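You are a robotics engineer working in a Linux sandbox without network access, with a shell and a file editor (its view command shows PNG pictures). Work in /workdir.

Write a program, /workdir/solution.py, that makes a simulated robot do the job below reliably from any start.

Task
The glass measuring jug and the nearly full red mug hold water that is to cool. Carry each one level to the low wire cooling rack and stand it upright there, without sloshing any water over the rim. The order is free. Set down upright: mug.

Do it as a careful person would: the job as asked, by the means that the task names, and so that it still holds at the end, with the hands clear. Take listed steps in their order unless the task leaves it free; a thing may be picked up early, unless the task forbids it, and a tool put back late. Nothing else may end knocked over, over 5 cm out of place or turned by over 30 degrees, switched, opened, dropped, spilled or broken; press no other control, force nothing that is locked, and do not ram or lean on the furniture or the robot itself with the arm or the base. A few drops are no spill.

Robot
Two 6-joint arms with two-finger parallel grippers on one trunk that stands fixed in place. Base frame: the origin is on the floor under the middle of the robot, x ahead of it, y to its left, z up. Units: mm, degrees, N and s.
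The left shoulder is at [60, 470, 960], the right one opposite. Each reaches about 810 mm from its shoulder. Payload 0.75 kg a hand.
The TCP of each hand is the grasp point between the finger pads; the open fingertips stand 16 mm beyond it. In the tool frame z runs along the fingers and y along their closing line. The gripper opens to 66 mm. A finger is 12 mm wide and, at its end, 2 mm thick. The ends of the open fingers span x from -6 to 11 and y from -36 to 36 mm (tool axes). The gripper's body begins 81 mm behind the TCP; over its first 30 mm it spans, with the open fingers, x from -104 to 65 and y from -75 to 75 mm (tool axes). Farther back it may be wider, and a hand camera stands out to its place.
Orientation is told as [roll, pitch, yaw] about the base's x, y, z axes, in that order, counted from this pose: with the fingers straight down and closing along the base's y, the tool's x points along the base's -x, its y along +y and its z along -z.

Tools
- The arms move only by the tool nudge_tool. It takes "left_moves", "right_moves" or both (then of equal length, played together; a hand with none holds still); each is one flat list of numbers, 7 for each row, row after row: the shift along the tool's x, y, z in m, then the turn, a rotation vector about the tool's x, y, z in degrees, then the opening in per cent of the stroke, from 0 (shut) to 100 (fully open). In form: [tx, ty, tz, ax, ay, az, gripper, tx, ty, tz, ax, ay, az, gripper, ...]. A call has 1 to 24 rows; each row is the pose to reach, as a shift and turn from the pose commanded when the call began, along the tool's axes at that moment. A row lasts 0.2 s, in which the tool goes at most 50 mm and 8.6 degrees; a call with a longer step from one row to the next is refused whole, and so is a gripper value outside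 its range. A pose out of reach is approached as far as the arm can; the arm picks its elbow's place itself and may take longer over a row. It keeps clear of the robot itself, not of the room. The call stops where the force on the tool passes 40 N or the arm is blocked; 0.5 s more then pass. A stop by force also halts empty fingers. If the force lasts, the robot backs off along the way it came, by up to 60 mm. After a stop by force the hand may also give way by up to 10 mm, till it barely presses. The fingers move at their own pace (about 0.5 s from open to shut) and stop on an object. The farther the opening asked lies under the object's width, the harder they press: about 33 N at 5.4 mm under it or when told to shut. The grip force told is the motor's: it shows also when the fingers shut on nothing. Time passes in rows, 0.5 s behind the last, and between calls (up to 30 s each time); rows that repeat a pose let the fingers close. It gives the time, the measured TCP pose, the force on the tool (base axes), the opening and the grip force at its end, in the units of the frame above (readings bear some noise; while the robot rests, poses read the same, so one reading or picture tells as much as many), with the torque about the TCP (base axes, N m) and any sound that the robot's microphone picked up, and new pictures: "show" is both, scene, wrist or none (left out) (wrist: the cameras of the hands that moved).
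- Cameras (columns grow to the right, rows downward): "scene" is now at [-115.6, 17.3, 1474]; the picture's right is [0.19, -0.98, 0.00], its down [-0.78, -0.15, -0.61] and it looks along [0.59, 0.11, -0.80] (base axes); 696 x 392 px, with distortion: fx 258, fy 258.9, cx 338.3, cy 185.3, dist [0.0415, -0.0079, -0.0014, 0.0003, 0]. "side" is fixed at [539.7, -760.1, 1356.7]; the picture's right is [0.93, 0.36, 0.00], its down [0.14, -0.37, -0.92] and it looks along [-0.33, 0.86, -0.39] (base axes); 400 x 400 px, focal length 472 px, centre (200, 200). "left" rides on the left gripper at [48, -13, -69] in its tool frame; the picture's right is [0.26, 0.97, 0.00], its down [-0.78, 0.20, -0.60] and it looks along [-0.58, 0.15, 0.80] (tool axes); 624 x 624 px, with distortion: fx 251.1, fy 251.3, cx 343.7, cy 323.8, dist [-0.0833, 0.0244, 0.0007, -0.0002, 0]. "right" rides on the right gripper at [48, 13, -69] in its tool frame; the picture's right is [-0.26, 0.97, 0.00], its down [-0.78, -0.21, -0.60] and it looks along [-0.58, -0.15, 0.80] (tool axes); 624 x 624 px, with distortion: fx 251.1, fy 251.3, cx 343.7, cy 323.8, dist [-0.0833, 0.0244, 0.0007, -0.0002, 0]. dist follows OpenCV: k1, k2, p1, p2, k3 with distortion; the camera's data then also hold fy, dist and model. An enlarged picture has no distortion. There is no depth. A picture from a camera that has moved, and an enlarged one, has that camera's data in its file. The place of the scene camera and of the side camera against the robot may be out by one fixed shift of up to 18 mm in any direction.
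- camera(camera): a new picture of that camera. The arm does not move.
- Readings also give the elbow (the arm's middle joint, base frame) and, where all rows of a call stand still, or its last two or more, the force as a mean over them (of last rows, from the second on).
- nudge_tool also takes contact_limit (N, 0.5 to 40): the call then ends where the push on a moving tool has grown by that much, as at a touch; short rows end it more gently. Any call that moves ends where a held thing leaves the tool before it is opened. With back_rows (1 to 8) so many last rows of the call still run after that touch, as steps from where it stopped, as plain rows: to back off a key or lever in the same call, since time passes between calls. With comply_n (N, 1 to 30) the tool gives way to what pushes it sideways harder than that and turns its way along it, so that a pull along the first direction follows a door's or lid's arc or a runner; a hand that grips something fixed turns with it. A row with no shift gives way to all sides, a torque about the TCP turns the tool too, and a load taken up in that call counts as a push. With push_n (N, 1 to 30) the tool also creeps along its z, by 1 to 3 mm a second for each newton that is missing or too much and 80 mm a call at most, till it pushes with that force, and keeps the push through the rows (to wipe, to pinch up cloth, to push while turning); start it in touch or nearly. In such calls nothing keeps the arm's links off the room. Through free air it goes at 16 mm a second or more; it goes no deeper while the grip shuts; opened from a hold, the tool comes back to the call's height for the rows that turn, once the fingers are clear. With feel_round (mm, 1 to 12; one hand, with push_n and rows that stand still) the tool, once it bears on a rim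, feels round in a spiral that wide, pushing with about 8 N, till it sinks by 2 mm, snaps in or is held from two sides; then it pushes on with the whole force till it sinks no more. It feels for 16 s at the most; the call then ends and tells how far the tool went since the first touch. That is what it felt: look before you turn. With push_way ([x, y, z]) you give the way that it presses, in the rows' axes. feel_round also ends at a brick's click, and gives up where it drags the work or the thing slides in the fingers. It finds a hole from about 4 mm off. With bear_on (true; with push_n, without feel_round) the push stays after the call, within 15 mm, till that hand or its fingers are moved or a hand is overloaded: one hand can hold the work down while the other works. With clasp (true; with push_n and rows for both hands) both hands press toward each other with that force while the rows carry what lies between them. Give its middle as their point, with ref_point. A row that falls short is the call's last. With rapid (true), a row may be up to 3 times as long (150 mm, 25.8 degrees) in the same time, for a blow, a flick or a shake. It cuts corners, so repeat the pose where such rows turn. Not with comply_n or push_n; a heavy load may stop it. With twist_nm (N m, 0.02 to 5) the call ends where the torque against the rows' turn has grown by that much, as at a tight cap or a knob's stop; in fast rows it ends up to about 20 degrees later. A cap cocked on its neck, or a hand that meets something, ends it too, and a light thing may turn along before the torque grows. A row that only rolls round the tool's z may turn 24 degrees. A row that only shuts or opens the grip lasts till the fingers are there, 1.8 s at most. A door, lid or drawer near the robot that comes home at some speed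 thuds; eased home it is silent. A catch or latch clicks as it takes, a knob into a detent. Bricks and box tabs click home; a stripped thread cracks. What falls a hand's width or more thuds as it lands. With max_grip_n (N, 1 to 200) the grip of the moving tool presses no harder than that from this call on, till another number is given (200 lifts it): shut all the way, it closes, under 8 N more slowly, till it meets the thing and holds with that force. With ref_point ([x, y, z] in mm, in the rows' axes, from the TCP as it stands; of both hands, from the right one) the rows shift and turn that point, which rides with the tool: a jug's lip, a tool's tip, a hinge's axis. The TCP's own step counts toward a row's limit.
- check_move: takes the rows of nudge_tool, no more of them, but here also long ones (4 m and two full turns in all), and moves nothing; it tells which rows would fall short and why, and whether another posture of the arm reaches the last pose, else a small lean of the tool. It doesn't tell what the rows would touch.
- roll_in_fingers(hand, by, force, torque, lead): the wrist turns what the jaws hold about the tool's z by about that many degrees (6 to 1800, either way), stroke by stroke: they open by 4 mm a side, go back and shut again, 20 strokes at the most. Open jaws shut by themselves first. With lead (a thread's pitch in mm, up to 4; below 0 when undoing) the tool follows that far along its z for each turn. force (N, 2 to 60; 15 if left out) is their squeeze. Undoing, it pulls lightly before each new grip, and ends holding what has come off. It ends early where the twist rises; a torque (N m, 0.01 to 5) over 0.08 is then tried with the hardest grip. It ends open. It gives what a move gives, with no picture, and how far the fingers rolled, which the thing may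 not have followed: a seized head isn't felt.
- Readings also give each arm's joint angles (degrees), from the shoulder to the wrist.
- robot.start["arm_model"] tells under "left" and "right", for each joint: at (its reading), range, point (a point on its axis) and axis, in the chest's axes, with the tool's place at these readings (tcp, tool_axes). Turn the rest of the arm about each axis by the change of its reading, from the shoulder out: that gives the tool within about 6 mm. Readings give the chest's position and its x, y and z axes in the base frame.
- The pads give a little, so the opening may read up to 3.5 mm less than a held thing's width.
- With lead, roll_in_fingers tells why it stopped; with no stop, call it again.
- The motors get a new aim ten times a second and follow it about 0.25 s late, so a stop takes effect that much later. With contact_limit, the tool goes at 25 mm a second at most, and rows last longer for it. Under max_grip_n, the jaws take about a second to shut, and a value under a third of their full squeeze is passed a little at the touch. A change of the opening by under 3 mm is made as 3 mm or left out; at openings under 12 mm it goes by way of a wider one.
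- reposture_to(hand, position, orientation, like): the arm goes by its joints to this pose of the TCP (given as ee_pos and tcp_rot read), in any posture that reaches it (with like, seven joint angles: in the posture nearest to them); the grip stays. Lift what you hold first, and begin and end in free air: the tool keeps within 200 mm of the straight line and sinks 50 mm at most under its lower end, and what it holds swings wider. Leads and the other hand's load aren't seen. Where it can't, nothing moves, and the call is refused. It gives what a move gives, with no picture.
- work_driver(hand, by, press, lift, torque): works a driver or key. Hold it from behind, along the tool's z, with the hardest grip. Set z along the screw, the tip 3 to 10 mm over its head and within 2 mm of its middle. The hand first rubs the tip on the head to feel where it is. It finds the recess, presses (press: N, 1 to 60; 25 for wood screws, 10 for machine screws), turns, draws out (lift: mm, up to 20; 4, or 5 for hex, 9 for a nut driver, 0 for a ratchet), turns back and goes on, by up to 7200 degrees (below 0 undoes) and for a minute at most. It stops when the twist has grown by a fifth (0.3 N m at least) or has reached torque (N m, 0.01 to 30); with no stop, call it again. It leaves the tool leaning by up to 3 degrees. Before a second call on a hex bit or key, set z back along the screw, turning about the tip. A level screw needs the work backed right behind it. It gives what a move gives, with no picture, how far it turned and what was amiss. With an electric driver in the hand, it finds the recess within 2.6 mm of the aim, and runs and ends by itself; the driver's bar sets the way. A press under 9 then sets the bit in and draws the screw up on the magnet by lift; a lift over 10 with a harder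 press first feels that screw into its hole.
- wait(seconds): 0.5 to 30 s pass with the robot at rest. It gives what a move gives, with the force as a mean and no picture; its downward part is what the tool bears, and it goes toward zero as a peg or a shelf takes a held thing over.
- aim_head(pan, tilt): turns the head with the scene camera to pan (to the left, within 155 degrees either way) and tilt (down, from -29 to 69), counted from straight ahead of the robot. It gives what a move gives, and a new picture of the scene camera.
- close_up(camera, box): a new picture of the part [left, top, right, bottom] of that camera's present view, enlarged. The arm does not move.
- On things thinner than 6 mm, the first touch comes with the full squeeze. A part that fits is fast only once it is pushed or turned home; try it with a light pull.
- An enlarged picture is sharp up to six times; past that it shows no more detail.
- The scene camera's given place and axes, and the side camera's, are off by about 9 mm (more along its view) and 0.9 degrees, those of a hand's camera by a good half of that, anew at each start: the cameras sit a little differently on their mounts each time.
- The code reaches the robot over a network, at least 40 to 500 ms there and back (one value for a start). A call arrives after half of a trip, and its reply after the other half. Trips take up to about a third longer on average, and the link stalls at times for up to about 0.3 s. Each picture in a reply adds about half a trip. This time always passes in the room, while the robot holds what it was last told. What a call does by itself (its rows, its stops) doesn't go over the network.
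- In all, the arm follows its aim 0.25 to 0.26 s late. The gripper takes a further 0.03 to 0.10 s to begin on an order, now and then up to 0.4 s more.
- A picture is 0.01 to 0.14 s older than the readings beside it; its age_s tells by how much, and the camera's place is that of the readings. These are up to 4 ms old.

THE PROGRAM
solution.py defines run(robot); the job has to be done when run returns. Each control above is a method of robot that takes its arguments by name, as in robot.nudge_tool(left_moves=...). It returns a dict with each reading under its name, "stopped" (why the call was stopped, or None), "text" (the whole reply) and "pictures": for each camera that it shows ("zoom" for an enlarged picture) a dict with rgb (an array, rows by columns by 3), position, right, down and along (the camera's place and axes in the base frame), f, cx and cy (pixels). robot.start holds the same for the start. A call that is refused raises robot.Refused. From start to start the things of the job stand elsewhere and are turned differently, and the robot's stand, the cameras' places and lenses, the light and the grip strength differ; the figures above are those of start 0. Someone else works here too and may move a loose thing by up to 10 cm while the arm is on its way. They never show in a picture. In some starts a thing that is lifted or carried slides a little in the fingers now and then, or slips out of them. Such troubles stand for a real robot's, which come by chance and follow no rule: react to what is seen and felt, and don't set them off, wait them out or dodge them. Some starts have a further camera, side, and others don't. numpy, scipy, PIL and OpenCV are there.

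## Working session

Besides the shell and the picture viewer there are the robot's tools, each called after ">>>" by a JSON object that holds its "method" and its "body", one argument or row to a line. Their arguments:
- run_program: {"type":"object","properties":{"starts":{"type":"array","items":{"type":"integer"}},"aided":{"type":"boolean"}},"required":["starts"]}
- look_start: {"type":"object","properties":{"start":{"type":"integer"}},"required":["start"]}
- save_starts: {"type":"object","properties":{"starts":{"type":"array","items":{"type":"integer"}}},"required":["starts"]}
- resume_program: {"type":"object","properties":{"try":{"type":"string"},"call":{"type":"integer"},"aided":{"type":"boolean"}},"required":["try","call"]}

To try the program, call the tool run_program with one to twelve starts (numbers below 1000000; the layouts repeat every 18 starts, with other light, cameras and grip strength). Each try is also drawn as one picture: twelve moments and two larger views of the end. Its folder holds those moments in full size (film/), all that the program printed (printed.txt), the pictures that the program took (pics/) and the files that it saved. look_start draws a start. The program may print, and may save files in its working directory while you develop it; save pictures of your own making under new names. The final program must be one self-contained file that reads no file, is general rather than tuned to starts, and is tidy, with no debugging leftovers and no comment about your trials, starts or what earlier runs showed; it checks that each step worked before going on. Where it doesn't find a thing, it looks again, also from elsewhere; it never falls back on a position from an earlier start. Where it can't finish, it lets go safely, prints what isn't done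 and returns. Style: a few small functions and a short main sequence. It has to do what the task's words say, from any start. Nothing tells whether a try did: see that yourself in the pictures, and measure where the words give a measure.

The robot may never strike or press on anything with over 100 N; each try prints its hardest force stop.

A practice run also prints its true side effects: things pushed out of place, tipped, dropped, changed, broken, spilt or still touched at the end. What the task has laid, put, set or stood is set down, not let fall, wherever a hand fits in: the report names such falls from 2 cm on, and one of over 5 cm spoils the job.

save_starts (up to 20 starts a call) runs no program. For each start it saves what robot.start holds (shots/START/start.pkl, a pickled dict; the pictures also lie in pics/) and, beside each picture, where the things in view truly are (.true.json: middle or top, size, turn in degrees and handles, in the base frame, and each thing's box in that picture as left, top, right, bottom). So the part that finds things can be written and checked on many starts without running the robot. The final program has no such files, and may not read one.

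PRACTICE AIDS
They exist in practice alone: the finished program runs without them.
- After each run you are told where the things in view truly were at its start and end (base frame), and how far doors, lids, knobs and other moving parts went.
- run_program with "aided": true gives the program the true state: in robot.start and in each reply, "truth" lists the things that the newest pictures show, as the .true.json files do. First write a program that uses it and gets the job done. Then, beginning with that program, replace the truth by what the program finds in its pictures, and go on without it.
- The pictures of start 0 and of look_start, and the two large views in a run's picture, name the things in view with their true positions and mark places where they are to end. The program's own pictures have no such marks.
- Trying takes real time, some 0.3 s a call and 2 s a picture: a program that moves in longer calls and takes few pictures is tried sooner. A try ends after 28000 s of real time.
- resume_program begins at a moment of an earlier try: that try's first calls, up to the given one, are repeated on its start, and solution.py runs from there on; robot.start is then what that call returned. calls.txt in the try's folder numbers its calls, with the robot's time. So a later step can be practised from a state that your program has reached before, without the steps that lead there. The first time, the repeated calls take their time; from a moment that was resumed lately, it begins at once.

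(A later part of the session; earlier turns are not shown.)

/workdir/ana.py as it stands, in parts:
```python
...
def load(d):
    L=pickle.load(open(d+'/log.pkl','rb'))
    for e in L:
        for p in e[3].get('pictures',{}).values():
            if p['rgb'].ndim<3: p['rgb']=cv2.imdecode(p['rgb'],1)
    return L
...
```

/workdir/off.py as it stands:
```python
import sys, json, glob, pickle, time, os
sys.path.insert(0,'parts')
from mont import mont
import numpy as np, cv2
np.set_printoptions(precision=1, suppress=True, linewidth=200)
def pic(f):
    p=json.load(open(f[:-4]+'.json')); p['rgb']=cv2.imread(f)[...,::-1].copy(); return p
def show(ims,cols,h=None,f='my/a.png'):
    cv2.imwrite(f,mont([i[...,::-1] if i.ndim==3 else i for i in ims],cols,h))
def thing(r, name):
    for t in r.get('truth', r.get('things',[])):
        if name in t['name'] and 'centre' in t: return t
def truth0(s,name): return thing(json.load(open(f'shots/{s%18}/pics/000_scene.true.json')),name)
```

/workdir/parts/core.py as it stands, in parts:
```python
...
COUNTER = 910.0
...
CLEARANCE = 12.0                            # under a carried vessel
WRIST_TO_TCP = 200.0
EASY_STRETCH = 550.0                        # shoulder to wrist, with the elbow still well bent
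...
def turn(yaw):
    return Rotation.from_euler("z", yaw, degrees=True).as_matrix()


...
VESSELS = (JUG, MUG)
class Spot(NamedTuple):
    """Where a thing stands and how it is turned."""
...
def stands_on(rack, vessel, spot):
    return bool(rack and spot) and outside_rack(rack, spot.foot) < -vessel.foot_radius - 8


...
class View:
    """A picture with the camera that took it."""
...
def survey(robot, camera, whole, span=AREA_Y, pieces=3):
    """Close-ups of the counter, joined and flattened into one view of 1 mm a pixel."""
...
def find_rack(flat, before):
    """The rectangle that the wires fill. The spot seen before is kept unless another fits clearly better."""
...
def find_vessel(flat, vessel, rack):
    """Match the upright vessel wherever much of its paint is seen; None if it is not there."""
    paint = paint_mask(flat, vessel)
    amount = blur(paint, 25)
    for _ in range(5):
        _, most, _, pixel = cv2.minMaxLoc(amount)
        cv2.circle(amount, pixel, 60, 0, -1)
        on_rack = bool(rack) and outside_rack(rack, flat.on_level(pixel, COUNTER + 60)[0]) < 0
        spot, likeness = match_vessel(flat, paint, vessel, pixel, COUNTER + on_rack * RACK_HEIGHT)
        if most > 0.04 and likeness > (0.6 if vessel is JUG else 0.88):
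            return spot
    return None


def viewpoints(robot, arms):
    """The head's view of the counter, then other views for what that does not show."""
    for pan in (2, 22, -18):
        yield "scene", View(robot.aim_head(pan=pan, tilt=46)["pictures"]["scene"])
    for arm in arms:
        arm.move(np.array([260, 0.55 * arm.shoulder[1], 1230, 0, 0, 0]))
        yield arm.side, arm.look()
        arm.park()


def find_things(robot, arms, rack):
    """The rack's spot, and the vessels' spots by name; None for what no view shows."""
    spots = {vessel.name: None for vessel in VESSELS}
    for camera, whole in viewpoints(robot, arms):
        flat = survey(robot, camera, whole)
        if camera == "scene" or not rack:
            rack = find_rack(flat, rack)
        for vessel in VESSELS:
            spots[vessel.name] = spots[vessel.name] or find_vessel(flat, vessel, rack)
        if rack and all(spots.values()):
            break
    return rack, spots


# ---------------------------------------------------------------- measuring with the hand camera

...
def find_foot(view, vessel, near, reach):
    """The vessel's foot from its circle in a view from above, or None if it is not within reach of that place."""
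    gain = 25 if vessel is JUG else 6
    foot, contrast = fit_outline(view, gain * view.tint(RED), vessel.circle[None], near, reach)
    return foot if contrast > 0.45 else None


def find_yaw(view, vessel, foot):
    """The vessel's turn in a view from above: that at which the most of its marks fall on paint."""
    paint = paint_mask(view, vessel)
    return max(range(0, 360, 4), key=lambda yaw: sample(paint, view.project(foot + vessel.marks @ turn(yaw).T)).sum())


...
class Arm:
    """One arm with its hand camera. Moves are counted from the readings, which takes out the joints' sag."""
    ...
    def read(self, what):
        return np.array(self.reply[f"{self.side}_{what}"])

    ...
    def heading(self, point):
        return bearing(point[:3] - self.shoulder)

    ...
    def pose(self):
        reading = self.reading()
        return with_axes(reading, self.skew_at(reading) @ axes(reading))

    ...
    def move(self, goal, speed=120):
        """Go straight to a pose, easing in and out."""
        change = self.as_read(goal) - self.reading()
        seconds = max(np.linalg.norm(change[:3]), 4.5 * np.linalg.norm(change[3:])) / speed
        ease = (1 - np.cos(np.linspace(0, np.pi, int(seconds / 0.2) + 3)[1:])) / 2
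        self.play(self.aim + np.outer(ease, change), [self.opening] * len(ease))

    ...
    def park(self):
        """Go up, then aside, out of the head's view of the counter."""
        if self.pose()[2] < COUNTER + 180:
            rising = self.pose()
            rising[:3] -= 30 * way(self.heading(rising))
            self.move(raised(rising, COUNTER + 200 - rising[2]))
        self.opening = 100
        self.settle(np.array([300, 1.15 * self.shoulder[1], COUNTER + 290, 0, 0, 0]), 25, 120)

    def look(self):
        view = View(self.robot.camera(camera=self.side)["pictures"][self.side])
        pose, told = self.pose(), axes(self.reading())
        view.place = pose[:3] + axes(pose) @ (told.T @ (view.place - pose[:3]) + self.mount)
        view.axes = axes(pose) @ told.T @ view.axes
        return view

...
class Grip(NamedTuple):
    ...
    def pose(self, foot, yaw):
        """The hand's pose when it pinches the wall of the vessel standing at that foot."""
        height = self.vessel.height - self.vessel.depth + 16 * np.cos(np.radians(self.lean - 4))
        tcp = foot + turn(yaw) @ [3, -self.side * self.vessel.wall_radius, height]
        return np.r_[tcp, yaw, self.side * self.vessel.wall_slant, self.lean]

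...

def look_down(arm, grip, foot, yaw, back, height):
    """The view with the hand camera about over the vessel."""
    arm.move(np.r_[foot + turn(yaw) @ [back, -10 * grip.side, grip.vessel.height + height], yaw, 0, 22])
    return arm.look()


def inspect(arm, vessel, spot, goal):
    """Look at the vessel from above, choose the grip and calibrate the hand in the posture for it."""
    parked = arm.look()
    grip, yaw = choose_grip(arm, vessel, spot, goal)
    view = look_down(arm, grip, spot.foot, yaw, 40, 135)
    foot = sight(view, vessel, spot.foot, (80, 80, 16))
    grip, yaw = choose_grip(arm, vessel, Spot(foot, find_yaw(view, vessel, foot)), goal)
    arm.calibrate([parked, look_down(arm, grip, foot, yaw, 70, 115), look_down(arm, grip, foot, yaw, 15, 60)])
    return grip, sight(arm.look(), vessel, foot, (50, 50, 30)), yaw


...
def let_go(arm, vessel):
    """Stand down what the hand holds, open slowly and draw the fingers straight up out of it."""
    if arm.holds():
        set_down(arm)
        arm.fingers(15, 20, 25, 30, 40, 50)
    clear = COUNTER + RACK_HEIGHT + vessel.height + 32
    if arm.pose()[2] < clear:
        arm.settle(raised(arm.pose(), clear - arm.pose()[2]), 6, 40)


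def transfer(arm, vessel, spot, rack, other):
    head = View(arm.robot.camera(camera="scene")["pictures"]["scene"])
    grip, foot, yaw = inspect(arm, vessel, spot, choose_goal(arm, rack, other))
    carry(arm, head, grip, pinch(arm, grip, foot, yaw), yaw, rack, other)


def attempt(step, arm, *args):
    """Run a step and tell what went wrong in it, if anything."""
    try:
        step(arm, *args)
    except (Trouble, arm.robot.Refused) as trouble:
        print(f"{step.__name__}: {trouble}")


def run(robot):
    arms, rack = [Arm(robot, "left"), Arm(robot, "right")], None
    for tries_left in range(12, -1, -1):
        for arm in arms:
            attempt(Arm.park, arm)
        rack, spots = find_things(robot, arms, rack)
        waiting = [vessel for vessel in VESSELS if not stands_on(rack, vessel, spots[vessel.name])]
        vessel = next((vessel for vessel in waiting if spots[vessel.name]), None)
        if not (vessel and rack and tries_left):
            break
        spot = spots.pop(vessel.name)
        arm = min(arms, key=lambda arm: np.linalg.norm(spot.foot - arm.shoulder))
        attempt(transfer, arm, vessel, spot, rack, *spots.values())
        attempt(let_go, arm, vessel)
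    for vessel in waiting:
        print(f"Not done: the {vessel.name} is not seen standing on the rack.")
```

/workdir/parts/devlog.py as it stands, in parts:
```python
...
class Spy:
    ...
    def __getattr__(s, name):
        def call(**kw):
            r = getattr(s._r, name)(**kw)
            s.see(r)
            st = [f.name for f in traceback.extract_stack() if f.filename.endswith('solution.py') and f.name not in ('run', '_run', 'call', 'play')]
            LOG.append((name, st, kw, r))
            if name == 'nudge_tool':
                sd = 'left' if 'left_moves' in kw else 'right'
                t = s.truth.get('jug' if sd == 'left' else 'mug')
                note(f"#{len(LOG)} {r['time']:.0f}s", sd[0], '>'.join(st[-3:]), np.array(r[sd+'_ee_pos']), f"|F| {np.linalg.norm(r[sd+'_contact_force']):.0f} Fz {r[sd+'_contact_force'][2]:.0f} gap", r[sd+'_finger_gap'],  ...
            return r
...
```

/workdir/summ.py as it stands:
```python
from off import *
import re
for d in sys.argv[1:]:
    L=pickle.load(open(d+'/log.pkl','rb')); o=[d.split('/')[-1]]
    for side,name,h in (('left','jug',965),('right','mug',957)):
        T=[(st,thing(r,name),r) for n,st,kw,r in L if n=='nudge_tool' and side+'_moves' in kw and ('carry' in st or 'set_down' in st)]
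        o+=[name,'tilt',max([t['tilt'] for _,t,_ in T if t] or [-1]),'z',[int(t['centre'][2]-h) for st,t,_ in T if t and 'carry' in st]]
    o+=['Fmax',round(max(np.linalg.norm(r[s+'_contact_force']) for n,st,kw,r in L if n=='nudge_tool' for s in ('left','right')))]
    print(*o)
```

```bash
cd /workdir && head -24 runs/011_start5/notes.txt | cut -c1-170; python3 - <<'EOF'
import pickle
for s in (5,6):
    L=pickle.load(open(f'runs/011_start{s}/log.pkl','rb'))
    r=[r for n,st,kw,r in L if 'out of reach' in r['text']][0]; print(r['text'][:600])
print(pickle.load(open('shots/0/start.pkl','rb'))['arm_model']['left']['range'])
EOF
grep -n "match_vessel\|choose_grip" runs/011_start6/notes.txt | head -12;  sed -n 20,50p runs/011_start2/notes.txt | cut -c1-170
```

```text
#1 5s l park>settle>move [ 296.7  543.2 1195.5] |F| 18 Fz -15 gap 66.0  [429. 334. 965.] 162.0 tilt 0
#2 9s r park>settle>move [ 298.  -542.5 1198.4] |F| 17 Fz -13 gap 66.0  [ 449. -438.  957.] -159.0 tilt 0
    fit_outline [394.2  23.2 906.2] d [13.2 -3.8 -3.8] c 0.11
    find_rack Spot(foot=array([394.2,  23.2, 910. ]), yaw=np.float64(85.0)) NEW
    match_vessel jug [404.9 350.8 910. ] 336 0.92
    match_vessel mug [ 465.3 -408.   910. ] 200 0.96
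    choose_grip -1 lean 8 yaw 136 goal [358.5 131.7 928. ] stretch 385 432
#9 17s l inspect>look_down>move [ 373.4  377.8 1158.8] |F| 16 Fz 10 gap 66.0  [429. 334. 965.] 162.0 tilt 0
#10 19s l inspect>look_down>move [ 374.3  371.5 1157.4] |F| 13 Fz 7 gap 66.0  [429. 334. 965.] 162.0 tilt 0
    fit_outline [422.1 333.4 924.8] d [ 17.2 -17.4  14.8] c 0.99
    find_yaw 340
    choose_grip 1 lean 8 yaw -181 goal [358.5 131.7 928. ] stretch 417 432
#12 26s l inspect>look_down>move [ 363.5  363.3 1158.8] |F| 20 Fz -13 gap 66.0  [429. 334. 965.] 162.0 tilt 0
#13 27s l inspect>look_down>move [ 362.1  362.3 1157.8] |F| 16 Fz -10 gap 66.0  [429. 334. 965.] 162.0 tilt 0
#14 30s l park>settle>move [ 306.   541.3 1196.8] |F| 15 Fz 10 gap 66.0  [429. 334. 965.] 162.0 tilt 0
    find_rack kept
    match_vessel jug [404.  350.8 910. ] 336 0.91
    match_vessel mug [ 465.3 -408.   910. ] 200 0.96
    choose_grip -1 lean 8 yaw 136 goal [358.5 131.7 928. ] stretch 384 432
#21 39s l inspect>look_down>move [ 365.8  375.4 1156.7] |F| 17 Fz 10 gap 66.0  [429. 334. 965.] 162.0 tilt 0
#22 40s l inspect>look_down>move [ 366.3  370.5 1155.4] |F| 13 Fz 8 gap 66.0  [429. 334. 965.] 162.0 tilt 0
    fit_outline [421.8 332.2 923.8] d [ 17.8 -18.6  13.8] c 0.99
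    find_yaw 340
    choose_grip 1 lean 8 yaw -181 goal [358.5 131.7 928. ] stretch 416 432
time: 27.4
left_ee_pos: [362.1, 362.3, 1157.8]
left_tcp_rot: [-1.2, 22.0, 19.9]
left_contact_force: [-11.9, 2.3, -9.8]
left_moment: [-0.19, -0.31, 0.09]
left_finger_gap: 66.0
left_grasp_force: 0.1
left_joint angles: [11.9, 6.7, 0.0, 65.6, 15.3, 125.2, 39.0]
left_elbow: [152.0, 451.0, 1251.1]
left hand out of reach, approached as far as the arm can: row 2 (row 2: joint 5 at its end (1 is at the shoulder); short by 2.0 mm and 6.0 degrees)
right_ee_pos: [299.2, -543.4, 1199.1]
right_tcp_rot: [0.7, -0.2, -0.2]
right_contact_force: [-2.3, 1.8, -2.1]
right_moment: [-0.09, -0.1, -0.05]
right_finger_g
time: 121.3
left_ee_pos: [265.2, 250.4, 1230.2]
left_tcp_rot: [1.5, 0.6, -14.9]
left_contact_force: [-10.3, 8.9, -16.2]
left_moment: [-0.08, -0.21, 0.09]
left_finger_gap: 66.0
left_grasp_force: 0.0
left_joint angles: [47.6, -0.3, 0.0, 56.0, -1.1, 125.7, 32.0]
left_elbow: [99.1, 427.0, 1260.0]
left hand out of reach, approached as far as the arm can: row 8 (row 8: joint 5 at its end (1 is at the shoulder); short by 4.0 mm and 5.0 degrees)
right_ee_pos: [299.7, -544.9, 1197.4]
right_tcp_rot: [1.4, -0.1, -0.1]
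right_contact_force: [0.0, -0.6, 0.3]
right_moment: [0.03, 0.02, -0.03]
right_finger_ga
[[-175.0, 175.0], [-104.0, 70.0], [0.0, 0.0], [2.0, 178.0], [-175.0, 175.0], [-105.0, 126.0], [-175.0, 175.0]]
5:    match_vessel jug [460.5 430.  910. ] 208 0.7
6:    match_vessel mug [ 429.4 -322.2  910. ] 272 0.97
7:    choose_grip 1 lean 8 yaw -156 goal [438.2 107.4 928. ] stretch 408 493
12:    choose_grip 1 lean 8 yaw -156 goal [438.2 107.4 928. ] stretch 379 493
55:    match_vessel jug [ 158.  -444.7  910. ] 176 0.5
56:    match_vessel jug [448.4 102.3 928. ] 192 0.69
57:    match_vessel jug [459.4 109.5 928. ] 352 0.68
58:    match_vessel jug [705.6 739.2 910. ] 200 0.26
59:    match_vessel jug [484.8 116.8 928. ] 344 0.63
60:    match_vessel mug [ 429.4 -322.2  910. ] 272 0.97
62:    match_vessel jug [ 235.8 -537.9  910. ] 136 0.5
63:    match_vessel jug [ 158.5 -424.8  910. ] 176 0.38
    fit_outline [367.1 365.7 909.2] d [-0.6 -0.4 -2.4] c 0.83
#20 38s l pinch>settle>move [ 318.5  397.3 1001.5] |F| 7 Fz 7 gap 66.1  [373. 383. 965.] -104.0 tilt 0
#21 39s l pinch>settle>move [319.  396.3 994.9] |F| 6 Fz -1 gap 66.1  [373. 383. 965.] -104.0 tilt 0
#22 40s l pinch>settle>move [317.6 397.1 994.7] |F| 6 Fz -6 gap 66.1  [373. 383. 965.] -104.0 tilt 0
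#23 41s l pinch>settle>move [317.6 397.7 995.6] |F| 8 Fz -7 gap 66.1  [373. 383. 965.] -104.0 tilt 0
#24 43s l pinch>settle>move [318.7 397.7 995.9] |F| 7 Fz -7 gap 66.1  [373. 383. 965.] -104.0 tilt 0
#25 46s l transfer>pinch>fingers [319.8 399.  997. ] |F| 3 Fz -1 gap 4.6  [373. 386. 967.] -103.0 tilt 3
    fit_outline [367.9 369.7 913.2] d [0.8 4.  4. ] c 0.63
    find_rack kept
#28 49s l transfer>carry>move [ 318.2  398.2 1003.1] |F| 17 Fz -17 gap 4.6  [370. 386. 972.] -104.0 tilt 2
    fit_outline [365.7 368.5 918.3] d [-0.6 -0.4  9. ] c 0.60
#30 51s l transfer>carry>move [ 319.8  399.3 1006.4] |F| 18 Fz -18 gap 4.6  [372. 387. 976.] -104.0 tilt 2
    fit_outline [369.3 367.8 918.6] d [ 1.4 -2.2  6. ] c 0.63
#32 54s l transfer>carry>move [ 317.8  322.6 1016.7] |F| 19 Fz -12 gap 3.4  [374. 306. 980.] -109.0 tilt 5
    fit_outline [367.9 288.1 925.1] d [ 2.4 -4.6  2.2] c 0.64
    find_rack kept
#35 57s l transfer>carry>move [ 321.   272.9 1009.4] |F| 19 Fz -12 gap 3.4  [376. 256. 971.] -109.0 tilt 4
    fit_outline [370.9 238.2 915. ] d [ 2.4 -4.4 -0.6] c 0.65
#37 60s l let_go>set_down>move [ 324.8  270.8 1006.8] |F| 2 Fz 1 gap 3.4  [380. 253. 969.] -109.0 tilt 4
#38 61s l let_go>set_down>move [ 323.8  271.5 1004.7] |F| 11 Fz 8 gap 3.4  [379. 254. 968.] -109.0 tilt 4
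#39 62s l let_go>set_down>move [ 323.7  272.  1004.6] |F| 15 Fz 11 gap 3.4  [379. 254. 968.] -109.0 tilt 5
#40 64s l let_go>set_down>move [ 322.8  272.4 1004.5] |F| 10 Fz 10 gap 3.4  [378. 254. 968.] -110.0 tilt 5
#41 67s l attempt>let_go>fingers [ 322.9  272.2 1004.9] |F| 3 Fz -2 gap 32.7  [382. 254. 965.] -107.0 tilt 0
#42 70s l let_go>settle>move [ 317.1  273.5 1056.5] |F| 11 Fz -11 gap 32.7  [382. 254. 965.] -107.0 tilt 0
#43 71s l let_go>settle>move [ 323.   271.6 1069.4] |F| 10 Fz -10 gap 32.7  [382. 254. 965.] -107.0 tilt 0
#44 73s l attempt>park>move [ 300.1  290.2 1111.4] |F| 9 Fz -9 gap 32.7  [382. 254. 965.] -107.0 tilt 0
#45 76s l park>settle>move [ 297.3  541.8 1203.1] |F| 20 Fz -16 gap 65.7  [382. 254. 965.] -107.0 tilt 0
    find_rack kept
    match_vessel jug [369.1 241.5 910. ] 72 0.87
    match_vessel mug [ 538.8 -375.9  910. ] 136 0.98
    choose_grip -1 lean 8 yaw 59 goal [368.5  60.9 928. ] stretch 368 480
```

```bash
cd /workdir && cat > ed.py <<'EOF'
s=open('parts/core.py').read()
def rep(a,b,n=1):
    global s
    assert a in s, a
    s=s.replace(a,b) if n==0 else s.replace(a,b,n)
def between(a,b,new):
    global s
    i=s.index(a); j=s.index(b,i) if b else len(s); s=s[:i]+new+s[j:]
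def save():
    open('parts/core.py','w').write(s); compile(s,'core','exec')
    open('solution.py','w').write(s+open('parts/devlog.py').read())
EOF
python3 - <<'EOF'
from ed import *
rep("COUNTER + 290, 0, 0, 0]), 25, 120)","COUNTER + 265, 0, 0, -5]), 25, 120)")
rep("[260, 0.55 * arm.shoulder[1], 1230, 0, 0, 0]","[270, 0.6 * arm.shoulder[1], COUNTER + 270, 0, 0, 0]")
between("def look_down(","def inspect(",'''def look_down(arm, grip, foot, yaw, back, height):
    """The view with the hand camera about over the vessel. The wrist swings round only without lean."""
    place = foot + turn(yaw) @ [back, -10 * grip.side, grip.vessel.height + height]
    if abs(yaw - arm.pose()[3]) > 150:
        arm.move(np.r_[place, arm.heading(place), 0, -5])
    arm.move(np.r_[place, yaw, 0, 22])
    return arm.look()


''')
between("def find_things(","# ---------------------------------------------------------------- measuring",'''def find_things(robot, arms, rack, left_at):
    """The rack's spot and the vessels' spots by name. One that is not seen counts as where the hand left it."""
    spots = dict.fromkeys(left_at)
    for camera, whole in viewpoints(robot, arms):
        flat = survey(robot, camera, whole)
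        if camera == "scene" or not rack:
            rack = find_rack(flat, rack)
        for vessel in VESSELS:
            spots[vessel.name] = spots[vessel.name] or find_vessel(flat, vessel, rack) or left_at[vessel.name]
        if rack and all(spots.values()):
            break
    return rack, spots


''')
rep('''        arm.move(np.array([270, 0.6 * arm.shoulder[1], COUNTER + 270, 0, 0, 0]))
        yield arm.side, arm.look()
        arm.park()''','''        attempt(Arm.move, arm, np.array([270, 0.6 * arm.shoulder[1], COUNTER + 270, 0, 0, 0]))
        flat = survey(robot, arm.side, arm.look())
        attempt(Arm.park, arm)
        yield arm.side, flat''')
rep('''        yield "scene", View(robot.aim_head(pan=pan, tilt=46)["pictures"]["scene"])''','''        yield "scene", survey(robot, "scene", View(robot.aim_head(pan=pan, tilt=46)["pictures"]["scene"]))''')
rep('''    for camera, whole in viewpoints(robot, arms):
        flat = survey(robot, camera, whole)
''','''    for camera, flat in viewpoints(robot, arms):
''')
rep("most > 0.04","most > 0.02")
rep('''    """Stand down what the hand holds, open slowly and draw the fingers straight up out of it."""''','''    """Stand the vessel down, open slowly and draw the fingers straight up; gives its spot if it is seen upright."""''')
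rep('''6, 40)


def transfer(''','''6, 40)
    view = arm.look()
    foot = find_foot(view, vessel, np.r_[arm.pose()[:2], COUNTER + 10], (70, 70, 20))
    return None if foot is None else Spot(foot, find_yaw(view, vessel, foot))


def transfer(''')
between("def attempt(",None,'''def attempt(step, arm, *args):
    """What the step gives, or None after telling what went wrong in it."""
    try:
        return step(arm, *args)
    except (Trouble, arm.robot.Refused) as trouble:
        print(f"{step.__name__}: {trouble}")
        return None


def run(robot):
    arms, rack = [Arm(robot, "left"), Arm(robot, "right")], None
    left_at = {vessel.name: None for vessel in VESSELS}
    tries = dict.fromkeys(left_at, 0)
    while True:
        for arm in arms:
            attempt(Arm.park, arm)
        rack, spots = find_things(robot, arms, rack, left_at)
        waiting = [vessel for vessel in VESSELS if not stands_on(rack, vessel, spots[vessel.name])]
        vessel = next((vessel for vessel in waiting if spots[vessel.name] and tries[vessel.name] < MAX_TRIES), None)
        if not (vessel and rack):
            break
        tries[vessel.name] += 1
        spot = spots.pop(vessel.name)
        arm = min(arms, key=lambda arm: np.linalg.norm(spot.foot - arm.shoulder))
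        attempt(transfer, arm, vessel, spot, rack, *spots.values())
        left_at[vessel.name] = attempt(let_go, arm, vessel)
    for vessel in waiting:
        print(f"Not done: the {vessel.name} is not seen standing on the rack.")
''')
rep("WRIST_TO_TCP =","MAX_TRIES = 3\nWRIST_TO_TCP =")
d=open('parts/devlog.py').read()
if 'ARMS' not in d:
    d=d.replace("""np.array(r[sd+'_ee_pos']), f"|F|""","""np.array(r[sd+'_ee_pos']), 'j', np.int32(r[sd+'_joint angles'])[[1,3,5,6]], f"|F|""")+"\n# ARMS\n"
    open('parts/devlog.py','w').write(d)
save()
EOF
```

```text
(no output)
```

>>> {"method": "run_program", "body": {
  "starts": [5,6,7,8,9,10,11,12,13,14,16,17],
  "aided": true
}}

```text
start 5: the program ran to its end; ended at 233 s after 138 calls; force stops 0; side effects: none; picture: runs/012_start5/film.png
truly, at the start (base frame, mm): glass measuring jug middle [429.0, 334.0, 965.0], turned 162.0 degrees; cooling rack top [392.0, 9.0, 928.0], turned -95.0 degrees; mug middle [449.0, -438.0, 957.0], turned -159.0 degrees; cooling rack middle [392.0, 9.0, 919.0], turned -95.0 degrees
truly, at the end (base frame, mm): glass measuring jug middle [429.0, 334.0, 965.0], turned 162.0 degrees; cooling rack top [392.0, 9.0, 928.0], turned -95.0 degrees; mug middle [343.0, -87.0, 975.0], turned -73.0 degrees; clear bowl cover middle [710.0, 541.0, 1142.0], turned -90.0 degrees; stand mixer whisk middle [710.0, 547.0, 1314.0], turned to 0.0 degrees (shut 0.0, open 360.0); stand mixer speed dial middle [655.0, 762.0, 1080.0], turned to 0.0 degrees (shut 0.0, open 180.0); near left burner knob middle [621.0, -669.0, 926.0], turned to 0.0 degrees (shut 0.0, open 200.0); steel mixer bowl middle [718.0, 516.0, 1029.0], turned -71.0 degrees; milk pan middle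 [710.0, -465.0, 973.0], turned 45.0 degrees
truly, parts that move: stand mixer speed dial turns from 0 (shut) to 180 (open) degrees: 0 at the start, 0 to 0 on the way, 0 at the end; stand mixer whisk turns from 0 (shut) to 360 (open) degrees: 0 at the start, 0 to 0 on the way, 0 at the end; near left burner knob turns from 0 (shut) to 200 (open) degrees: 0 at the start, 0 to 0 on the way, 0 at the end; near right burner knob turns from 0 (shut) to 200 (open) degrees: 0 at the start, 0 to 0 on the way, 0 at the end
transfer: the left hand fell short
transfer: the left hand fell short
transfer: the left hand fell short
Not done: the jug is not seen standing on the rack.

start 6: the program ran to its end; ended at 176 s after 105 calls; force stops 0; side effects: none; picture: runs/012_start6/film.png
truly, at the start (base frame, mm): glass measuring jug middle [390.0, 424.0, 965.0], turned 9.0 degrees; cooling rack top [469.0, 24.0, 928.0], turned 93.0 degrees; mug middle [408.0, -329.0, 957.0], turned -89.0 degrees; cooling rack middle [469.0, 24.0, 919.0], turned 93.0 degrees
truly, at the end (base frame, mm): glass measuring jug middle [417.0, 112.0, 983.0], turned 12.0 degrees; cooling rack top [469.0, 24.0, 928.0], turned 93.0 degrees; mug middle [462.0, -120.0, 975.0], turned -81.0 degrees
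truly, parts that move: stand mixer whisk turns from 0 (shut) to 360 (open) degrees: 0 at the start, 0 to 0 on the way, 0 at the end; stand mixer speed dial turns from 0 (shut) to 180 (open) degrees: 0 at the start, 0 to 0 on the way, 0 at the end

start 7: the program ran to its end; ended at 131 s after 92 calls; force stops 0; side effects: none; picture: runs/012_start7/film.png
truly, at the start (base frame, mm): glass measuring jug middle [458.0, 317.0, 965.0], turned 63.0 degrees; cooling rack top [453.0, -72.0, 928.0], turned -99.0 degrees; mug middle [523.0, -404.0, 957.0], turned 74.0 degrees; cooling rack middle [453.0, -72.0, 919.0], turned -99.0 degrees; stand mixer plug middle [640.0, 828.0, 1090.0], turned 0.0 degrees; stand mixer speed dial middle [705.0, 662.0, 1080.0], turned to 0.0 degrees (shut 0.0, open 180.0)
truly, at the end (base frame, mm): glass measuring jug middle [458.0, 317.0, 965.0], turned 63.0 degrees; cooling rack top [453.0, -72.0, 928.0], turned -99.0 degrees; mug middle [404.0, -146.0, 975.0], turned 76.0 degrees; stand mixer speed dial middle [705.0, 662.0, 1080.0], turned to 0.0 degrees (shut 0.0, open 180.0); stand mixer plug middle [640.0, 828.0, 1090.0], turned 0.0 degrees
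truly, parts that move: stand mixer speed dial turns from 0 (shut) to 180 (open) degrees: 0 at the start, 0 to 0 on the way, 0 at the end; stand mixer whisk turns from 0 (shut) to 360 (open) degrees: 0 at the start, 0 to 0 on the way, 0 at the end; stand mixer head turns from 0 (shut) to 58 (open) degrees: 58 at the start, 58 to 58 on the way, 58 at the end; near left burner knob turns from 0 (shut) to 200 (open) degrees: 0 at the start, 0 to 0 on the way, 0 at the end; near right burner knob turns from 0 (shut) to 200 (open) degrees: 0 at the start, 0 to 0 on the way, 0 at the end
transfer: the left hand fell short
transfer: the left hand fell short
transfer: the left hand fell short
Not done: the jug is not seen standing on the rack.

start 8: the program ran to its end; ended at 162 s after 116 calls; force stops 0; side effects: none; picture: runs/012_start8/film.png
truly, at the start (base frame, mm): glass measuring jug middle [517.0, 370.0, 965.0], turned 90.0 degrees; cooling rack top [435.0, 34.0, 928.0], turned -77.0 degrees; mug middle [511.0, -264.0, 957.0], turned -92.0 degrees; cooling rack middle [435.0, 34.0, 919.0], turned -77.0 degrees
truly, at the end (base frame, mm): glass measuring jug middle [348.0, 126.0, 983.0], turned 83.0 degrees; cooling rack top [435.0, 34.0, 928.0], turned -77.0 degrees; mug middle [413.0, -82.0, 975.0], turned -92.0 degrees
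truly, parts that move: stand mixer whisk turns from 0 (shut) to 360 (open) degrees: 0 at the start, 0 to 0 on the way, 0 at the end; stand mixer speed dial turns from 0 (shut) to 180 (open) degrees: 0 at the start, 0 to 0 on the way, 0 at the end; stand mixer head turns from 0 (shut) to 58 (open) degrees: 58 at the start, 58 to 58 on the way, 58 at the end; near left burner knob turns from 0 (shut) to 200 (open) degrees: 0 at the start, 0 to 0 on the way, 0 at the end; near right burner knob turns from 0 (shut) to 200 (open) degrees: 0 at the start, 0 to 0 on the way, 0 at the end

start 9: the program ran to its end; ended at 141 s after 89 calls; force stops 0; side effects: none; picture: runs/012_start9/film.png
truly, at the start (base frame, mm): glass measuring jug middle [432.0, 469.0, 965.0], turned 163.0 degrees; cooling rack top [445.0, 116.0, 928.0], turned 97.0 degrees; mug middle [521.0, -227.0, 957.0], turned -16.0 degrees; cooling rack middle [445.0, 116.0, 919.0], turned 97.0 degrees
truly, at the end (base frame, mm): glass measuring jug middle [392.0, 182.0, 983.0], turned 85.0 degrees; cooling rack top [445.0, 116.0, 928.0], turned 97.0 degrees; mug middle [521.0, -227.0, 957.0], turned -16.0 degrees; near left burner knob middle [671.0, -619.0, 926.0], turned to 0.0 degrees (shut 0.0, open 200.0)
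truly, parts that move: stand mixer whisk turns from 0 (shut) to 360 (open) degrees: 0 at the start, 0 to 0 on the way, 0 at the end; near left burner knob turns from 0 (shut) to 200 (open) degrees: 0 at the start, 0 to 0 on the way, 0 at the end
transfer: the right hand fell short
transfer: the right hand fell short
transfer: the right hand fell short
Not done: the mug is not seen standing on the rack.

start 10: the program ran to its end; ended at 291 s after 211 calls; force stops 0; side effects: none; picture: runs/012_start10/film.png
truly, at the start (base frame, mm): glass measuring jug middle [446.0, 437.0, 965.0], turned 74.0 degrees; cooling rack top [400.0, 50.0, 928.0], turned -90.0 degrees; mug middle [490.0, -307.0, 957.0], turned -84.0 degrees; cooling rack middle [400.0, 50.0, 919.0], turned -90.0 degrees
truly, at the end (base frame, mm): glass measuring jug middle [353.0, 141.0, 983.0], turned 68.0 degrees; cooling rack top [400.0, 50.0, 928.0], turned -90.0 degrees; mug middle [370.0, -79.0, 975.0], turned -72.0 degrees; clear bowl cover middle [710.0, 591.0, 1142.0], turned -90.0 degrees; near left burner knob middle [621.0, -619.0, 926.0], turned to 0.0 degrees (shut 0.0, open 200.0); stand mixer whisk middle [710.0, 597.0, 1314.0], turned to 0.0 degrees (shut 0.0, open 360.0); steel mixer bowl middle [719.0, 566.0, 1029.0], turned -71.0 degrees
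truly, parts that move: near left burner knob turns from 0 (shut) to 200 (open) degrees: 0 at the start, 0 to 0 on the way, 0 at the end; stand mixer whisk turns from 0 (shut) to 360 (open) degrees: 0 at the start, 0 to 0 on the way, 0 at the end; stand mixer speed dial turns from 0 (shut) to 180 (open) degrees: 0 at the start, 0 to 0 on the way, 0 at the end; stand mixer head turns from 0 (shut) to 58 (open) degrees: 58 at the start, 58 to 58 on the way, 58 at the end; near right burner knob turns from 0 (shut) to 200 (open) degrees: 0 at the start, 0 to 0 on the way, 0 at the end
transfer: the jug slid 10 mm in the fingers
transfer: stopped in row 7 (right hand): the held thing left the tool; the commanded pose is now the measured one
transfer: stopped in row 4 (right hand): the held thing left the tool; the commanded pose is now the measured one

start 11: the program ran to its end; ended at 138 s after 100 calls; force stops 0; side effects: none; picture: runs/012_start11/film.png
truly, at the start (base frame, mm): glass measuring jug middle [446.0, 316.0, 965.0], turned 82.0 degrees; cooling rack top [394.0, -42.0, 928.0], turned -74.0 degrees; mug middle [311.0, -346.0, 957.0], turned -86.0 degrees; cooling rack middle [394.0, -42.0, 919.0], turned -74.0 degrees
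truly, at the end (base frame, mm): glass measuring jug middle [326.0, 31.0, 983.0], turned 73.0 degrees; cooling rack top [394.0, -42.0, 928.0], turned -74.0 degrees; mug middle [389.0, -180.0, 975.0], turned -82.0 degrees; stand mixer speed dial middle [655.0, 712.0, 1080.0], turned to 0.0 degrees (shut 0.0, open 180.0); clear bowl cover middle [710.0, 491.0, 1142.0], turned -90.0 degrees; milk pan middle [710.0, -515.0, 973.0], turned 45.0 degrees; stand mixer whisk middle [710.0, 497.0, 1314.0], turned to 0.0 degrees (shut 0.0, open 360.0); near left burner knob middle [621.0, -719.0, 926.0], turned to 0.0 degrees (shut 0.0, open 200.0)
truly, parts that move: stand mixer speed dial turns from 0 (shut) to 180 (open) degrees: 0 at the start, 0 to 0 on the way, 0 at the end; stand mixer whisk turns from 0 (shut) to 360 (open) degrees: 0 at the start, 0 to 0 on the way, 0 at the end; near left burner knob turns from 0 (shut) to 200 (open) degrees: 0 at the start, 0 to 0 on the way, 0 at the end; stand mixer head turns from 0 (shut) to 58 (open) degrees: 58 at the start, 58 to 58 on the way, 58 at the end

start 12: the program ran to its end; ended at 276 s after 148 calls; force stops 0; side effects: none; picture: runs/012_start12/film.png
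truly, at the start (base frame, mm): glass measuring jug middle [398.0, 459.0, 965.0], turned -13.0 degrees; cooling rack top [397.0, -25.0, 928.0], turned 85.0 degrees; mug middle [363.0, -299.0, 957.0], turned 9.0 degrees; cooling rack middle [397.0, -25.0, 919.0], turned 85.0 degrees
truly, at the end (base frame, mm): glass measuring jug middle [363.0, 90.0, 983.0], turned -111.0 degrees; cooling rack top [397.0, -25.0, 928.0], turned 85.0 degrees; mug middle [348.0, -128.0, 975.0], turned 3.0 degrees; clear bowl cover middle [710.0, 541.0, 1142.0], turned -90.0 degrees; near left burner knob middle [621.0, -669.0, 926.0], turned to 0.0 degrees (shut 0.0, open 200.0); stand mixer speed dial middle [655.0, 762.0, 1080.0], turned to 0.0 degrees (shut 0.0, open 180.0); stand mixer whisk middle [710.0, 547.0, 1314.0], turned to 0.0 degrees (shut 0.0, open 360.0); milk pan middle [710.0, -465.0, 973.0], turned 45.0 degrees
truly, parts that move: stand mixer speed dial turns from 0 (shut) to 180 (open) degrees: 0 at the start, 0 to 0 on the way, 0 at the end; stand mixer whisk turns from 0 (shut) to 360 (open) degrees: 0 at the start, 0 to 0 on the way, 0 at the end; near left burner knob turns from 0 (shut) to 200 (open) degrees: 0 at the start, 0 to 0 on the way, 0 at the end
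transfer: the jug slid 20 mm in the fingers

start 13: the program ran to its end; ended at 152 s after 107 calls; force stops 0; side effects: none; picture: runs/012_start13/film.png
truly, at the start (base frame, mm): glass measuring jug middle [425.0, 399.0, 965.0], turned 107.0 degrees; cooling rack top [383.0, 66.0, 928.0], turned 97.0 degrees; mug middle [310.0, -273.0, 957.0], turned -56.0 degrees; cooling rack middle [383.0, 66.0, 919.0], turned 97.0 degrees
truly, at the end (base frame, mm): glass measuring jug middle [338.0, 167.0, 983.0], turned 90.0 degrees; cooling rack top [383.0, 66.0, 928.0], turned 97.0 degrees; mug middle [380.0, -46.0, 975.0], turned -61.0 degrees; clear bowl cover middle [710.0, 591.0, 1142.0], turned -90.0 degrees; near left burner knob middle [621.0, -619.0, 926.0], turned to 0.0 degrees (shut 0.0, open 200.0); stand mixer whisk middle [710.0, 597.0, 1314.0], turned to 0.0 degrees (shut 0.0, open 360.0); steel mixer bowl middle [718.0, 566.0, 1029.0], turned -71.0 degrees
truly, parts that move: stand mixer whisk turns from 0 (shut) to 360 (open) degrees: 0 at the start, 0 to 0 on the way, 0 at the end; near left burner knob turns from 0 (shut) to 200 (open) degrees: 0 at the start, 0 to 0 on the way, 0 at the end; stand mixer speed dial turns from 0 (shut) to 180 (open) degrees: 0 at the start, 0 to 0 on the way, 0 at the end; stand mixer head turns from 0 (shut) to 58 (open) degrees: 58 at the start, 58 to 58 on the way, 58 at the end

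start 14: the program ran to its end; ended at 473 s after 280 calls; force stops 0; side effects: none; picture: runs/012_start14/film.png
truly, at the start (base frame, mm): glass measuring jug middle [437.0, 417.0, 965.0], turned 34.0 degrees; cooling rack top [450.0, 50.0, 928.0], turned -90.0 degrees; mug middle [388.0, -315.0, 957.0], turned -174.0 degrees; cooling rack middle [450.0, 50.0, 919.0], turned -90.0 degrees
truly, at the end (base frame, mm): glass measuring jug middle [371.0, 163.0, 983.0], turned 31.0 degrees; cooling rack top [450.0, 50.0, 928.0], turned -90.0 degrees; mug middle [374.0, -38.0, 975.0], turned 179.0 degrees
truly, parts that move: stand mixer whisk turns from 0 (shut) to 360 (open) degrees: 0 at the start, 0 to 0 on the way, 0 at the end; stand mixer speed dial turns from 0 (shut) to 180 (open) degrees: 0 at the start, 0 to 0 on the way, 0 at the end; near left burner knob turns from 0 (shut) to 200 (open) degrees: 0 at the start, 0 to 0 on the way, 0 at the end
transfer: the jug slid 11 mm in the fingers
transfer: the mug slid 6 mm in the fingers
transfer: the mug slid 4 mm in the fingers
transfer: the mug slid 6 mm in the fingers
Not done: the jug is not seen standing on the rack.

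start 16: the program ran to its end; ended at 221 s after 161 calls; force stops 0; side effects: none; picture: runs/012_start16/film.png
truly, at the start (base frame, mm): glass measuring jug middle [350.0, 535.0, 965.0], turned -78.0 degrees; cooling rack top [400.0, 140.0, 928.0], turned 73.0 degrees; mug middle [308.0, -159.0, 957.0], turned 175.0 degrees; cooling rack middle [400.0, 140.0, 919.0], turned 73.0 degrees; near left burner knob middle [621.0, -569.0, 926.0], turned to 0.0 degrees (shut 0.0, open 200.0); milk pan middle [710.0, -365.0, 973.0], turned 45.0 degrees
truly, at the end (base frame, mm): glass measuring jug middle [413.0, 292.0, 983.0], turned -85.0 degrees; cooling rack top [400.0, 140.0, 928.0], turned 73.0 degrees; mug middle [340.0, 67.0, 975.0], turned -164.0 degrees; near left burner knob middle [621.0, -569.0, 926.0], turned to 0.0 degrees (shut 0.0, open 200.0); clear bowl cover middle [710.0, 641.0, 1142.0], turned -90.0 degrees; stand mixer whisk middle [710.0, 647.0, 1314.0], turned to 0.0 degrees (shut 0.0, open 360.0)
truly, parts that move: near left burner knob turns from 0 (shut) to 200 (open) degrees: 0 at the start, 0 to 0 on the way, 0 at the end; stand mixer whisk turns from 0 (shut) to 360 (open) degrees: 0 at the start, 0 to 0 on the way, 0 at the end
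transfer: the mug slid 8 mm in the fingers

start 17: the program ran to its end; ended at 132 s after 83 calls; force stops 0; side effects: none; picture: runs/012_start17/film.png
truly, at the start (base frame, mm): glass measuring jug middle [550.0, 345.0, 965.0], turned -111.0 degrees; cooling rack top [468.0, -15.0, 928.0], turned -92.0 degrees; mug middle [455.0, -329.0, 957.0], turned 27.0 degrees; cooling rack middle [468.0, -15.0, 919.0], turned -92.0 degrees
truly, at the end (base frame, mm): glass measuring jug middle [550.0, 345.0, 965.0], turned -111.0 degrees; cooling rack top [468.0, -15.0, 928.0], turned -92.0 degrees; mug middle [414.0, -72.0, 975.0], turned 86.0 degrees
truly, parts that move: stand mixer whisk turns from 0 (shut) to 360 (open) degrees: 0 at the start, 0 to 0 on the way, 0 at the end; stand mixer speed dial turns from 0 (shut) to 180 (open) degrees: 0 at the start, 0 to 0 on the way, 0 at the end
transfer: the left hand fell short
transfer: the left hand fell short
transfer: the left hand fell short
Not done: the jug is not seen standing on the rack.
```

```bash
cd /workdir; python3 summ.py runs/012_*
```

```text
012_start10 jug tilt 4 z [3, 12, 7, 2, 19, 25, 32, 40] mug tilt 4 z [5, 8, 1, 0, 20, 0, 21, 27, 28, 33, 39] Fmax 29
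012_start11 jug tilt 5 z [3, 11, 11, 25, 31, 48, 49] mug tilt 2 z [18, 27, 36] Fmax 25
012_start12 jug tilt 3 z [6, 10, 11, 2, 3, 11, 19, 14, 29, 28] mug tilt 2 z [18, 27, 32, 39] Fmax 24
012_start13 jug tilt 5 z [4, 12, 18, 27, 32, 41] mug tilt 2 z [6, 13, 22, 30, 30] Fmax 28
012_start14 jug tilt 5 z [6, 9, 4, 10, 11, 12, 27, 31, 48, 22, 29, 34] mug tilt 5 z [1, 8, 2, 4, 9, 24, 12, 23, 27, 34] Fmax 26
012_start16 jug tilt 2 z [3, 10, 11, 27, 31, 38] mug tilt 5 z [1, 3, 1, 5, 7, 7, 13, 20, 27, 19] Fmax 28
012_start17 jug tilt -1 z [] mug tilt 4 z [5, 6, 7, 22, 28, 27] Fmax 32
012_start5 jug tilt -1 z [] mug tilt 1 z [5, 9, 10, 10, 11, 20, 32, 27] Fmax 23
012_start6 jug tilt 4 z [5, 13, 19, 14, 31, 32] mug tilt 1 z [6, 8, 11, 18, 31, 30] Fmax 24
012_start7 jug tilt -1 z [] mug tilt 2 z [5, 8, 9, 8, 24, 31, 48] Fmax 32
012_start8 jug tilt 4 z [1, 8, 9, 9, 11, 24, 32, 44, 43] mug tilt 4 z [3, 8, 10, 9, 22, 31, 51] Fmax 34
012_start9 jug tilt 4 z [5, 8, 11, 18, 11, 22, 27, 28] mug tilt -1 z [] Fmax 28
```

```bash
cd /workdir && cat > short.py <<'EOF'
import pickle,sys,re
for d in sys.argv[1:]:
    L=pickle.load(open(d+'/log.pkl','rb'))
    for i,(n,st,kw,r) in enumerate(L):
        if 'out of reach' in r['text']:
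            sd='left' if 'left_moves' in kw else 'right'
            print(d[5:],i+1,st[-3:],r[sd+'_ee_pos'],r[sd+'_tcp_rot'],r[sd+'_joint angles'],r[sd+'_elbow'],re.search('can: (.*)',r['text']).group(1)[:150]); break
EOF
python3 short.py runs/012_*; grep -h choose_grip runs/012_start{5,7,17}/notes.txt | uniq | head -8; echo; grep -A1 "carry\|fingers" runs/012_start10/notes.txt | grep -v "^--\|let_go>settle" | sed 's/transfer>//; s/fit_outline//; s/; the commanded pose is now the measured one//' | cut -c1-190 | sed -n 1,12p;  grep -A1 "r transfer>carry\|r .*fingers" runs/012_start10/notes.txt | grep -v "^--\|let_go>settle" | sed 's/transfer>//; s/fit_outline//; s/; the commanded pose is now the measured one//' | cut -c1-190 | head -22
```

```text
012_start17 9 ['inspect', 'look_down', 'move'] [454.0, 459.2, 1167.1] [0.3, 9.3, 39.7] [-1.2, 19.2, 0.0, 42.9, 6.8, 125.2, 42.0] [215.1, 473.0, 1224.0] row 9 (row 9: joint 5 at its end (1 is at the shoulder); short by 21.0 mm and 5.0 degrees)
012_start5 22 ['pinch', 'settle', 'move'] [410.9, 393.4, 1044.9] [11.5, 9.4, -179.0] [6.7, -7.1, 0.0, 102.3, 10.6, 74.2, -175.3] [82.1, 466.9, 1265.0] row 3 (row 3: joint 6 at its end (1 is at the shoulder); short by 9.0 mm and 1.0 degrees)
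012_start7 9 ['inspect', 'look_down', 'move'] [464.3, 361.7, 1159.4] [0.4, 18.8, 56.3] [7.1, 24.9, 0.0, 37.1, 20.5, 125.4, 74.2] [238.9, 447.9, 1207.0] row 13 (row 13: joint 5 at its end (1 is at the shoulder); short by 11.0 mm and 2.0 degrees)
012_start9 63 ['inspect', 'look_down', 'move'] [461.0, -231.8, 1142.3] [-1.2, 1.5, 69.5] [31.5, 35.0, 0.0, 20.5, -2.3, 125.0, -39.4] [248.2, -355.0, 1172.0] row 11 (row 11: joint 5 at its end (1 is at the shoulder); short by 2.0 mm and 7.0 degrees)
    choose_grip -1 lean 8 yaw 136 goal [358.5 131.7 928. ] stretch 385 432
    choose_grip 1 lean 8 yaw -181 goal [358.5 131.7 928. ] stretch 417 432
    choose_grip -1 lean 8 yaw 136 goal [358.5 131.7 928. ] stretch 380 427
    choose_grip 1 lean 8 yaw -181 goal [358.5 131.7 928. ] stretch 398 427
    choose_grip -1 lean 8 yaw 136 goal [358.5 131.7 928. ] stretch 379 426
    choose_grip 1 lean 8 yaw -181 goal [358.5 131.7 928. ] stretch 398 426
    choose_grip 1 lean 8 yaw -141 goal [340.2 -77.5 928. ] stretch 434 499
    choose_grip 1 lean 8 yaw -149 goal [340.2 -77.5 928. ] stretch 434 499

#23 40s l pinch>fingers [393.8 467.9 995.9] j [ -9 114  65  70] |F| 8 Fz 8 gap 4.6  [445. 437. 966.] 74.0 tilt 2
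     [449.1 455.5 912. ] d [-1.6  0.   2.2] c 0.80
#26 42s l carry>move [389.7 468.2 997.9] j [ -9 113  67  71] |F| 20 Fz -14 gap 4.4  [440. 436. 968.] 73.0 tilt 1
     [446.6 454.6 912.8] d [ 1.6 -1.2  8.8] c 0.84
#28 43s l carry>move [ 394.2  468.1 1006.2] j [ -9 112  68  71] |F| 18 Fz -15 gap 4.4  [445. 436. 977.] 73.0 tilt 2
     [451.1 454.7 922.3] d [ 1.6 -1.  10. ] c 0.84
#30 46s l carry>move [ 376.1  395.9 1012.2] j [-13 114  66  81] |F| 10 Fz -2 gap 3.7  [426. 363. 972.] 66.0 tilt 3
     [432.5 381.1 919.7] d [2.2 1.6 1.4] c 0.71
#33 49s l carry>move [ 360.5  346.7 1007.2] j [-13 115  65  88] |F| 14 Fz 1 gap 3.6  [408. 313. 967.] 63.0 tilt 3
     [418.1 326.4 913.5] d [ 4.4 -1.2  0.2] c 0.96
#41 60s l attempt>let_go>fingers [ 361.5  346.4 1006.8] j [-13 116  64  88] |F| 5 Fz 3 gap 32.8  [411. 313. 965.] 63.0 tilt 0
#69 103s l pinch>fingers [370.5 356.4 998. ] j [-10 115  65  74] |F| 6 Fz 0 gap 5.4  [412. 313. 966.] 63.0 tilt 0
#116 167s r pinch>fingers [ 453.2 -301.9 1011.3] j [10 86 79 83] |F| 4 Fz 4 gap 5.3  [ 490. -304.  958.] -80.0 tilt 1
     [ 486.  -284.   919.6] d [-0.6  2.8  1.8] c 0.64
#119 169s r carry>move [ 452.2 -302.  1016.2] j [10 85 80 84] |F| 21 Fz -12 gap 5.2  [ 489. -304.  962.] -80.0 tilt 1
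     [ 484.8 -284.1  923.9] d [-0.2  0.   9.4] c 0.63
#121 171s r carry>move [ 453.4 -302.2 1022.1] j [10 84 81 84] |F| 17 Fz -11 gap 5.1  [ 491. -303.  965.] -78.0 tilt 2
     [ 486.4 -284.3  926.8] d [0.2 0.  6.4] c 0.63
#123 173s r carry>move [ 430.6 -256.3 1015. ] j [10 86 79 92] |F| 15 Fz -4 gap 5.1  [ 469. -258.  958.] -78.0 tilt 1
     [ 463.7 -238.7  919.1] d [ 0.2 -0.2  5.8] c 0.62
#126 176s r carry>move [ 427.2 -256.3 1043. ] j [ 8 83 82 92] |F| 1 Fz -0 gap 0.0 stopped in row 7 (right hand): the held thing left the tool [ 466. -259.  957.] -78.0 tilt 0
#151 213s r pinch>fingers [ 425.  -255.3 1007.9] j [ 9 89 76 92] |F| 5 Fz 3 gap 4.5  [ 465. -257.  959.] -75.0 tilt 2
     [ 457.8 -238.5  918.8] d [-2.   0.8  1.4] c 0.62
#154 216s r carry>move [ 423.6 -256.6 1027.3] j [ 9 85 81 93] |F| 18 Fz -14 gap 4.4  [ 464. -259.  977.] -75.0 tilt 2
     [ 456.2 -239.6  937.8] d [-0.2  0.2  9.6] c 0.63
#156 218s r carry>move [ 427.7 -253.5 1038.3] j [ 9 83 82 93] |F| 1 Fz 0 gap 0.0 stopped in row 4 (right hand): the held thing left the tool [ 453. -261.  957.] -73.0 tilt 0
#182 255s r pinch>fingers [ 410.8 -258.5 1009.9] j [ 6 92 76 90] |F| 7 Fz 1 gap 3.8  [ 452. -260.  958.] -70.0 tilt 2
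     [ 443.1 -240.9  918.6] d [-1.8  1.   1.4] c 0.63
#185 258s r carry>move [ 410.9 -258.3 1029.8] j [ 6 88 80 91] |F| 17 Fz -12 gap 3.8  [ 452. -260.  978.] -71.0 tilt 1
     [ 443.2 -240.3  937.7] d [0.  0.4 9.2] c 0.61
#187 260s r carry>move [ 411.9 -258.1 1036. ] j [ 6 87 82 92] |F| 14 Fz -13 gap 3.8  [ 453. -260.  984.] -71.0 tilt 1
     [ 444.  -240.3  943.9] d [-0.2  0.2  9.2] c 0.64
#189 262s r carry>move [ 412.6 -258.4 1036.5] j [ 6 87 81 92] |F| 10 Fz -6 gap 3.8  [ 454. -260.  985.] -71.0 tilt 1
     [ 444.7 -240.4  944.6] d [-0.2  0.4  9.4] c 0.63
```

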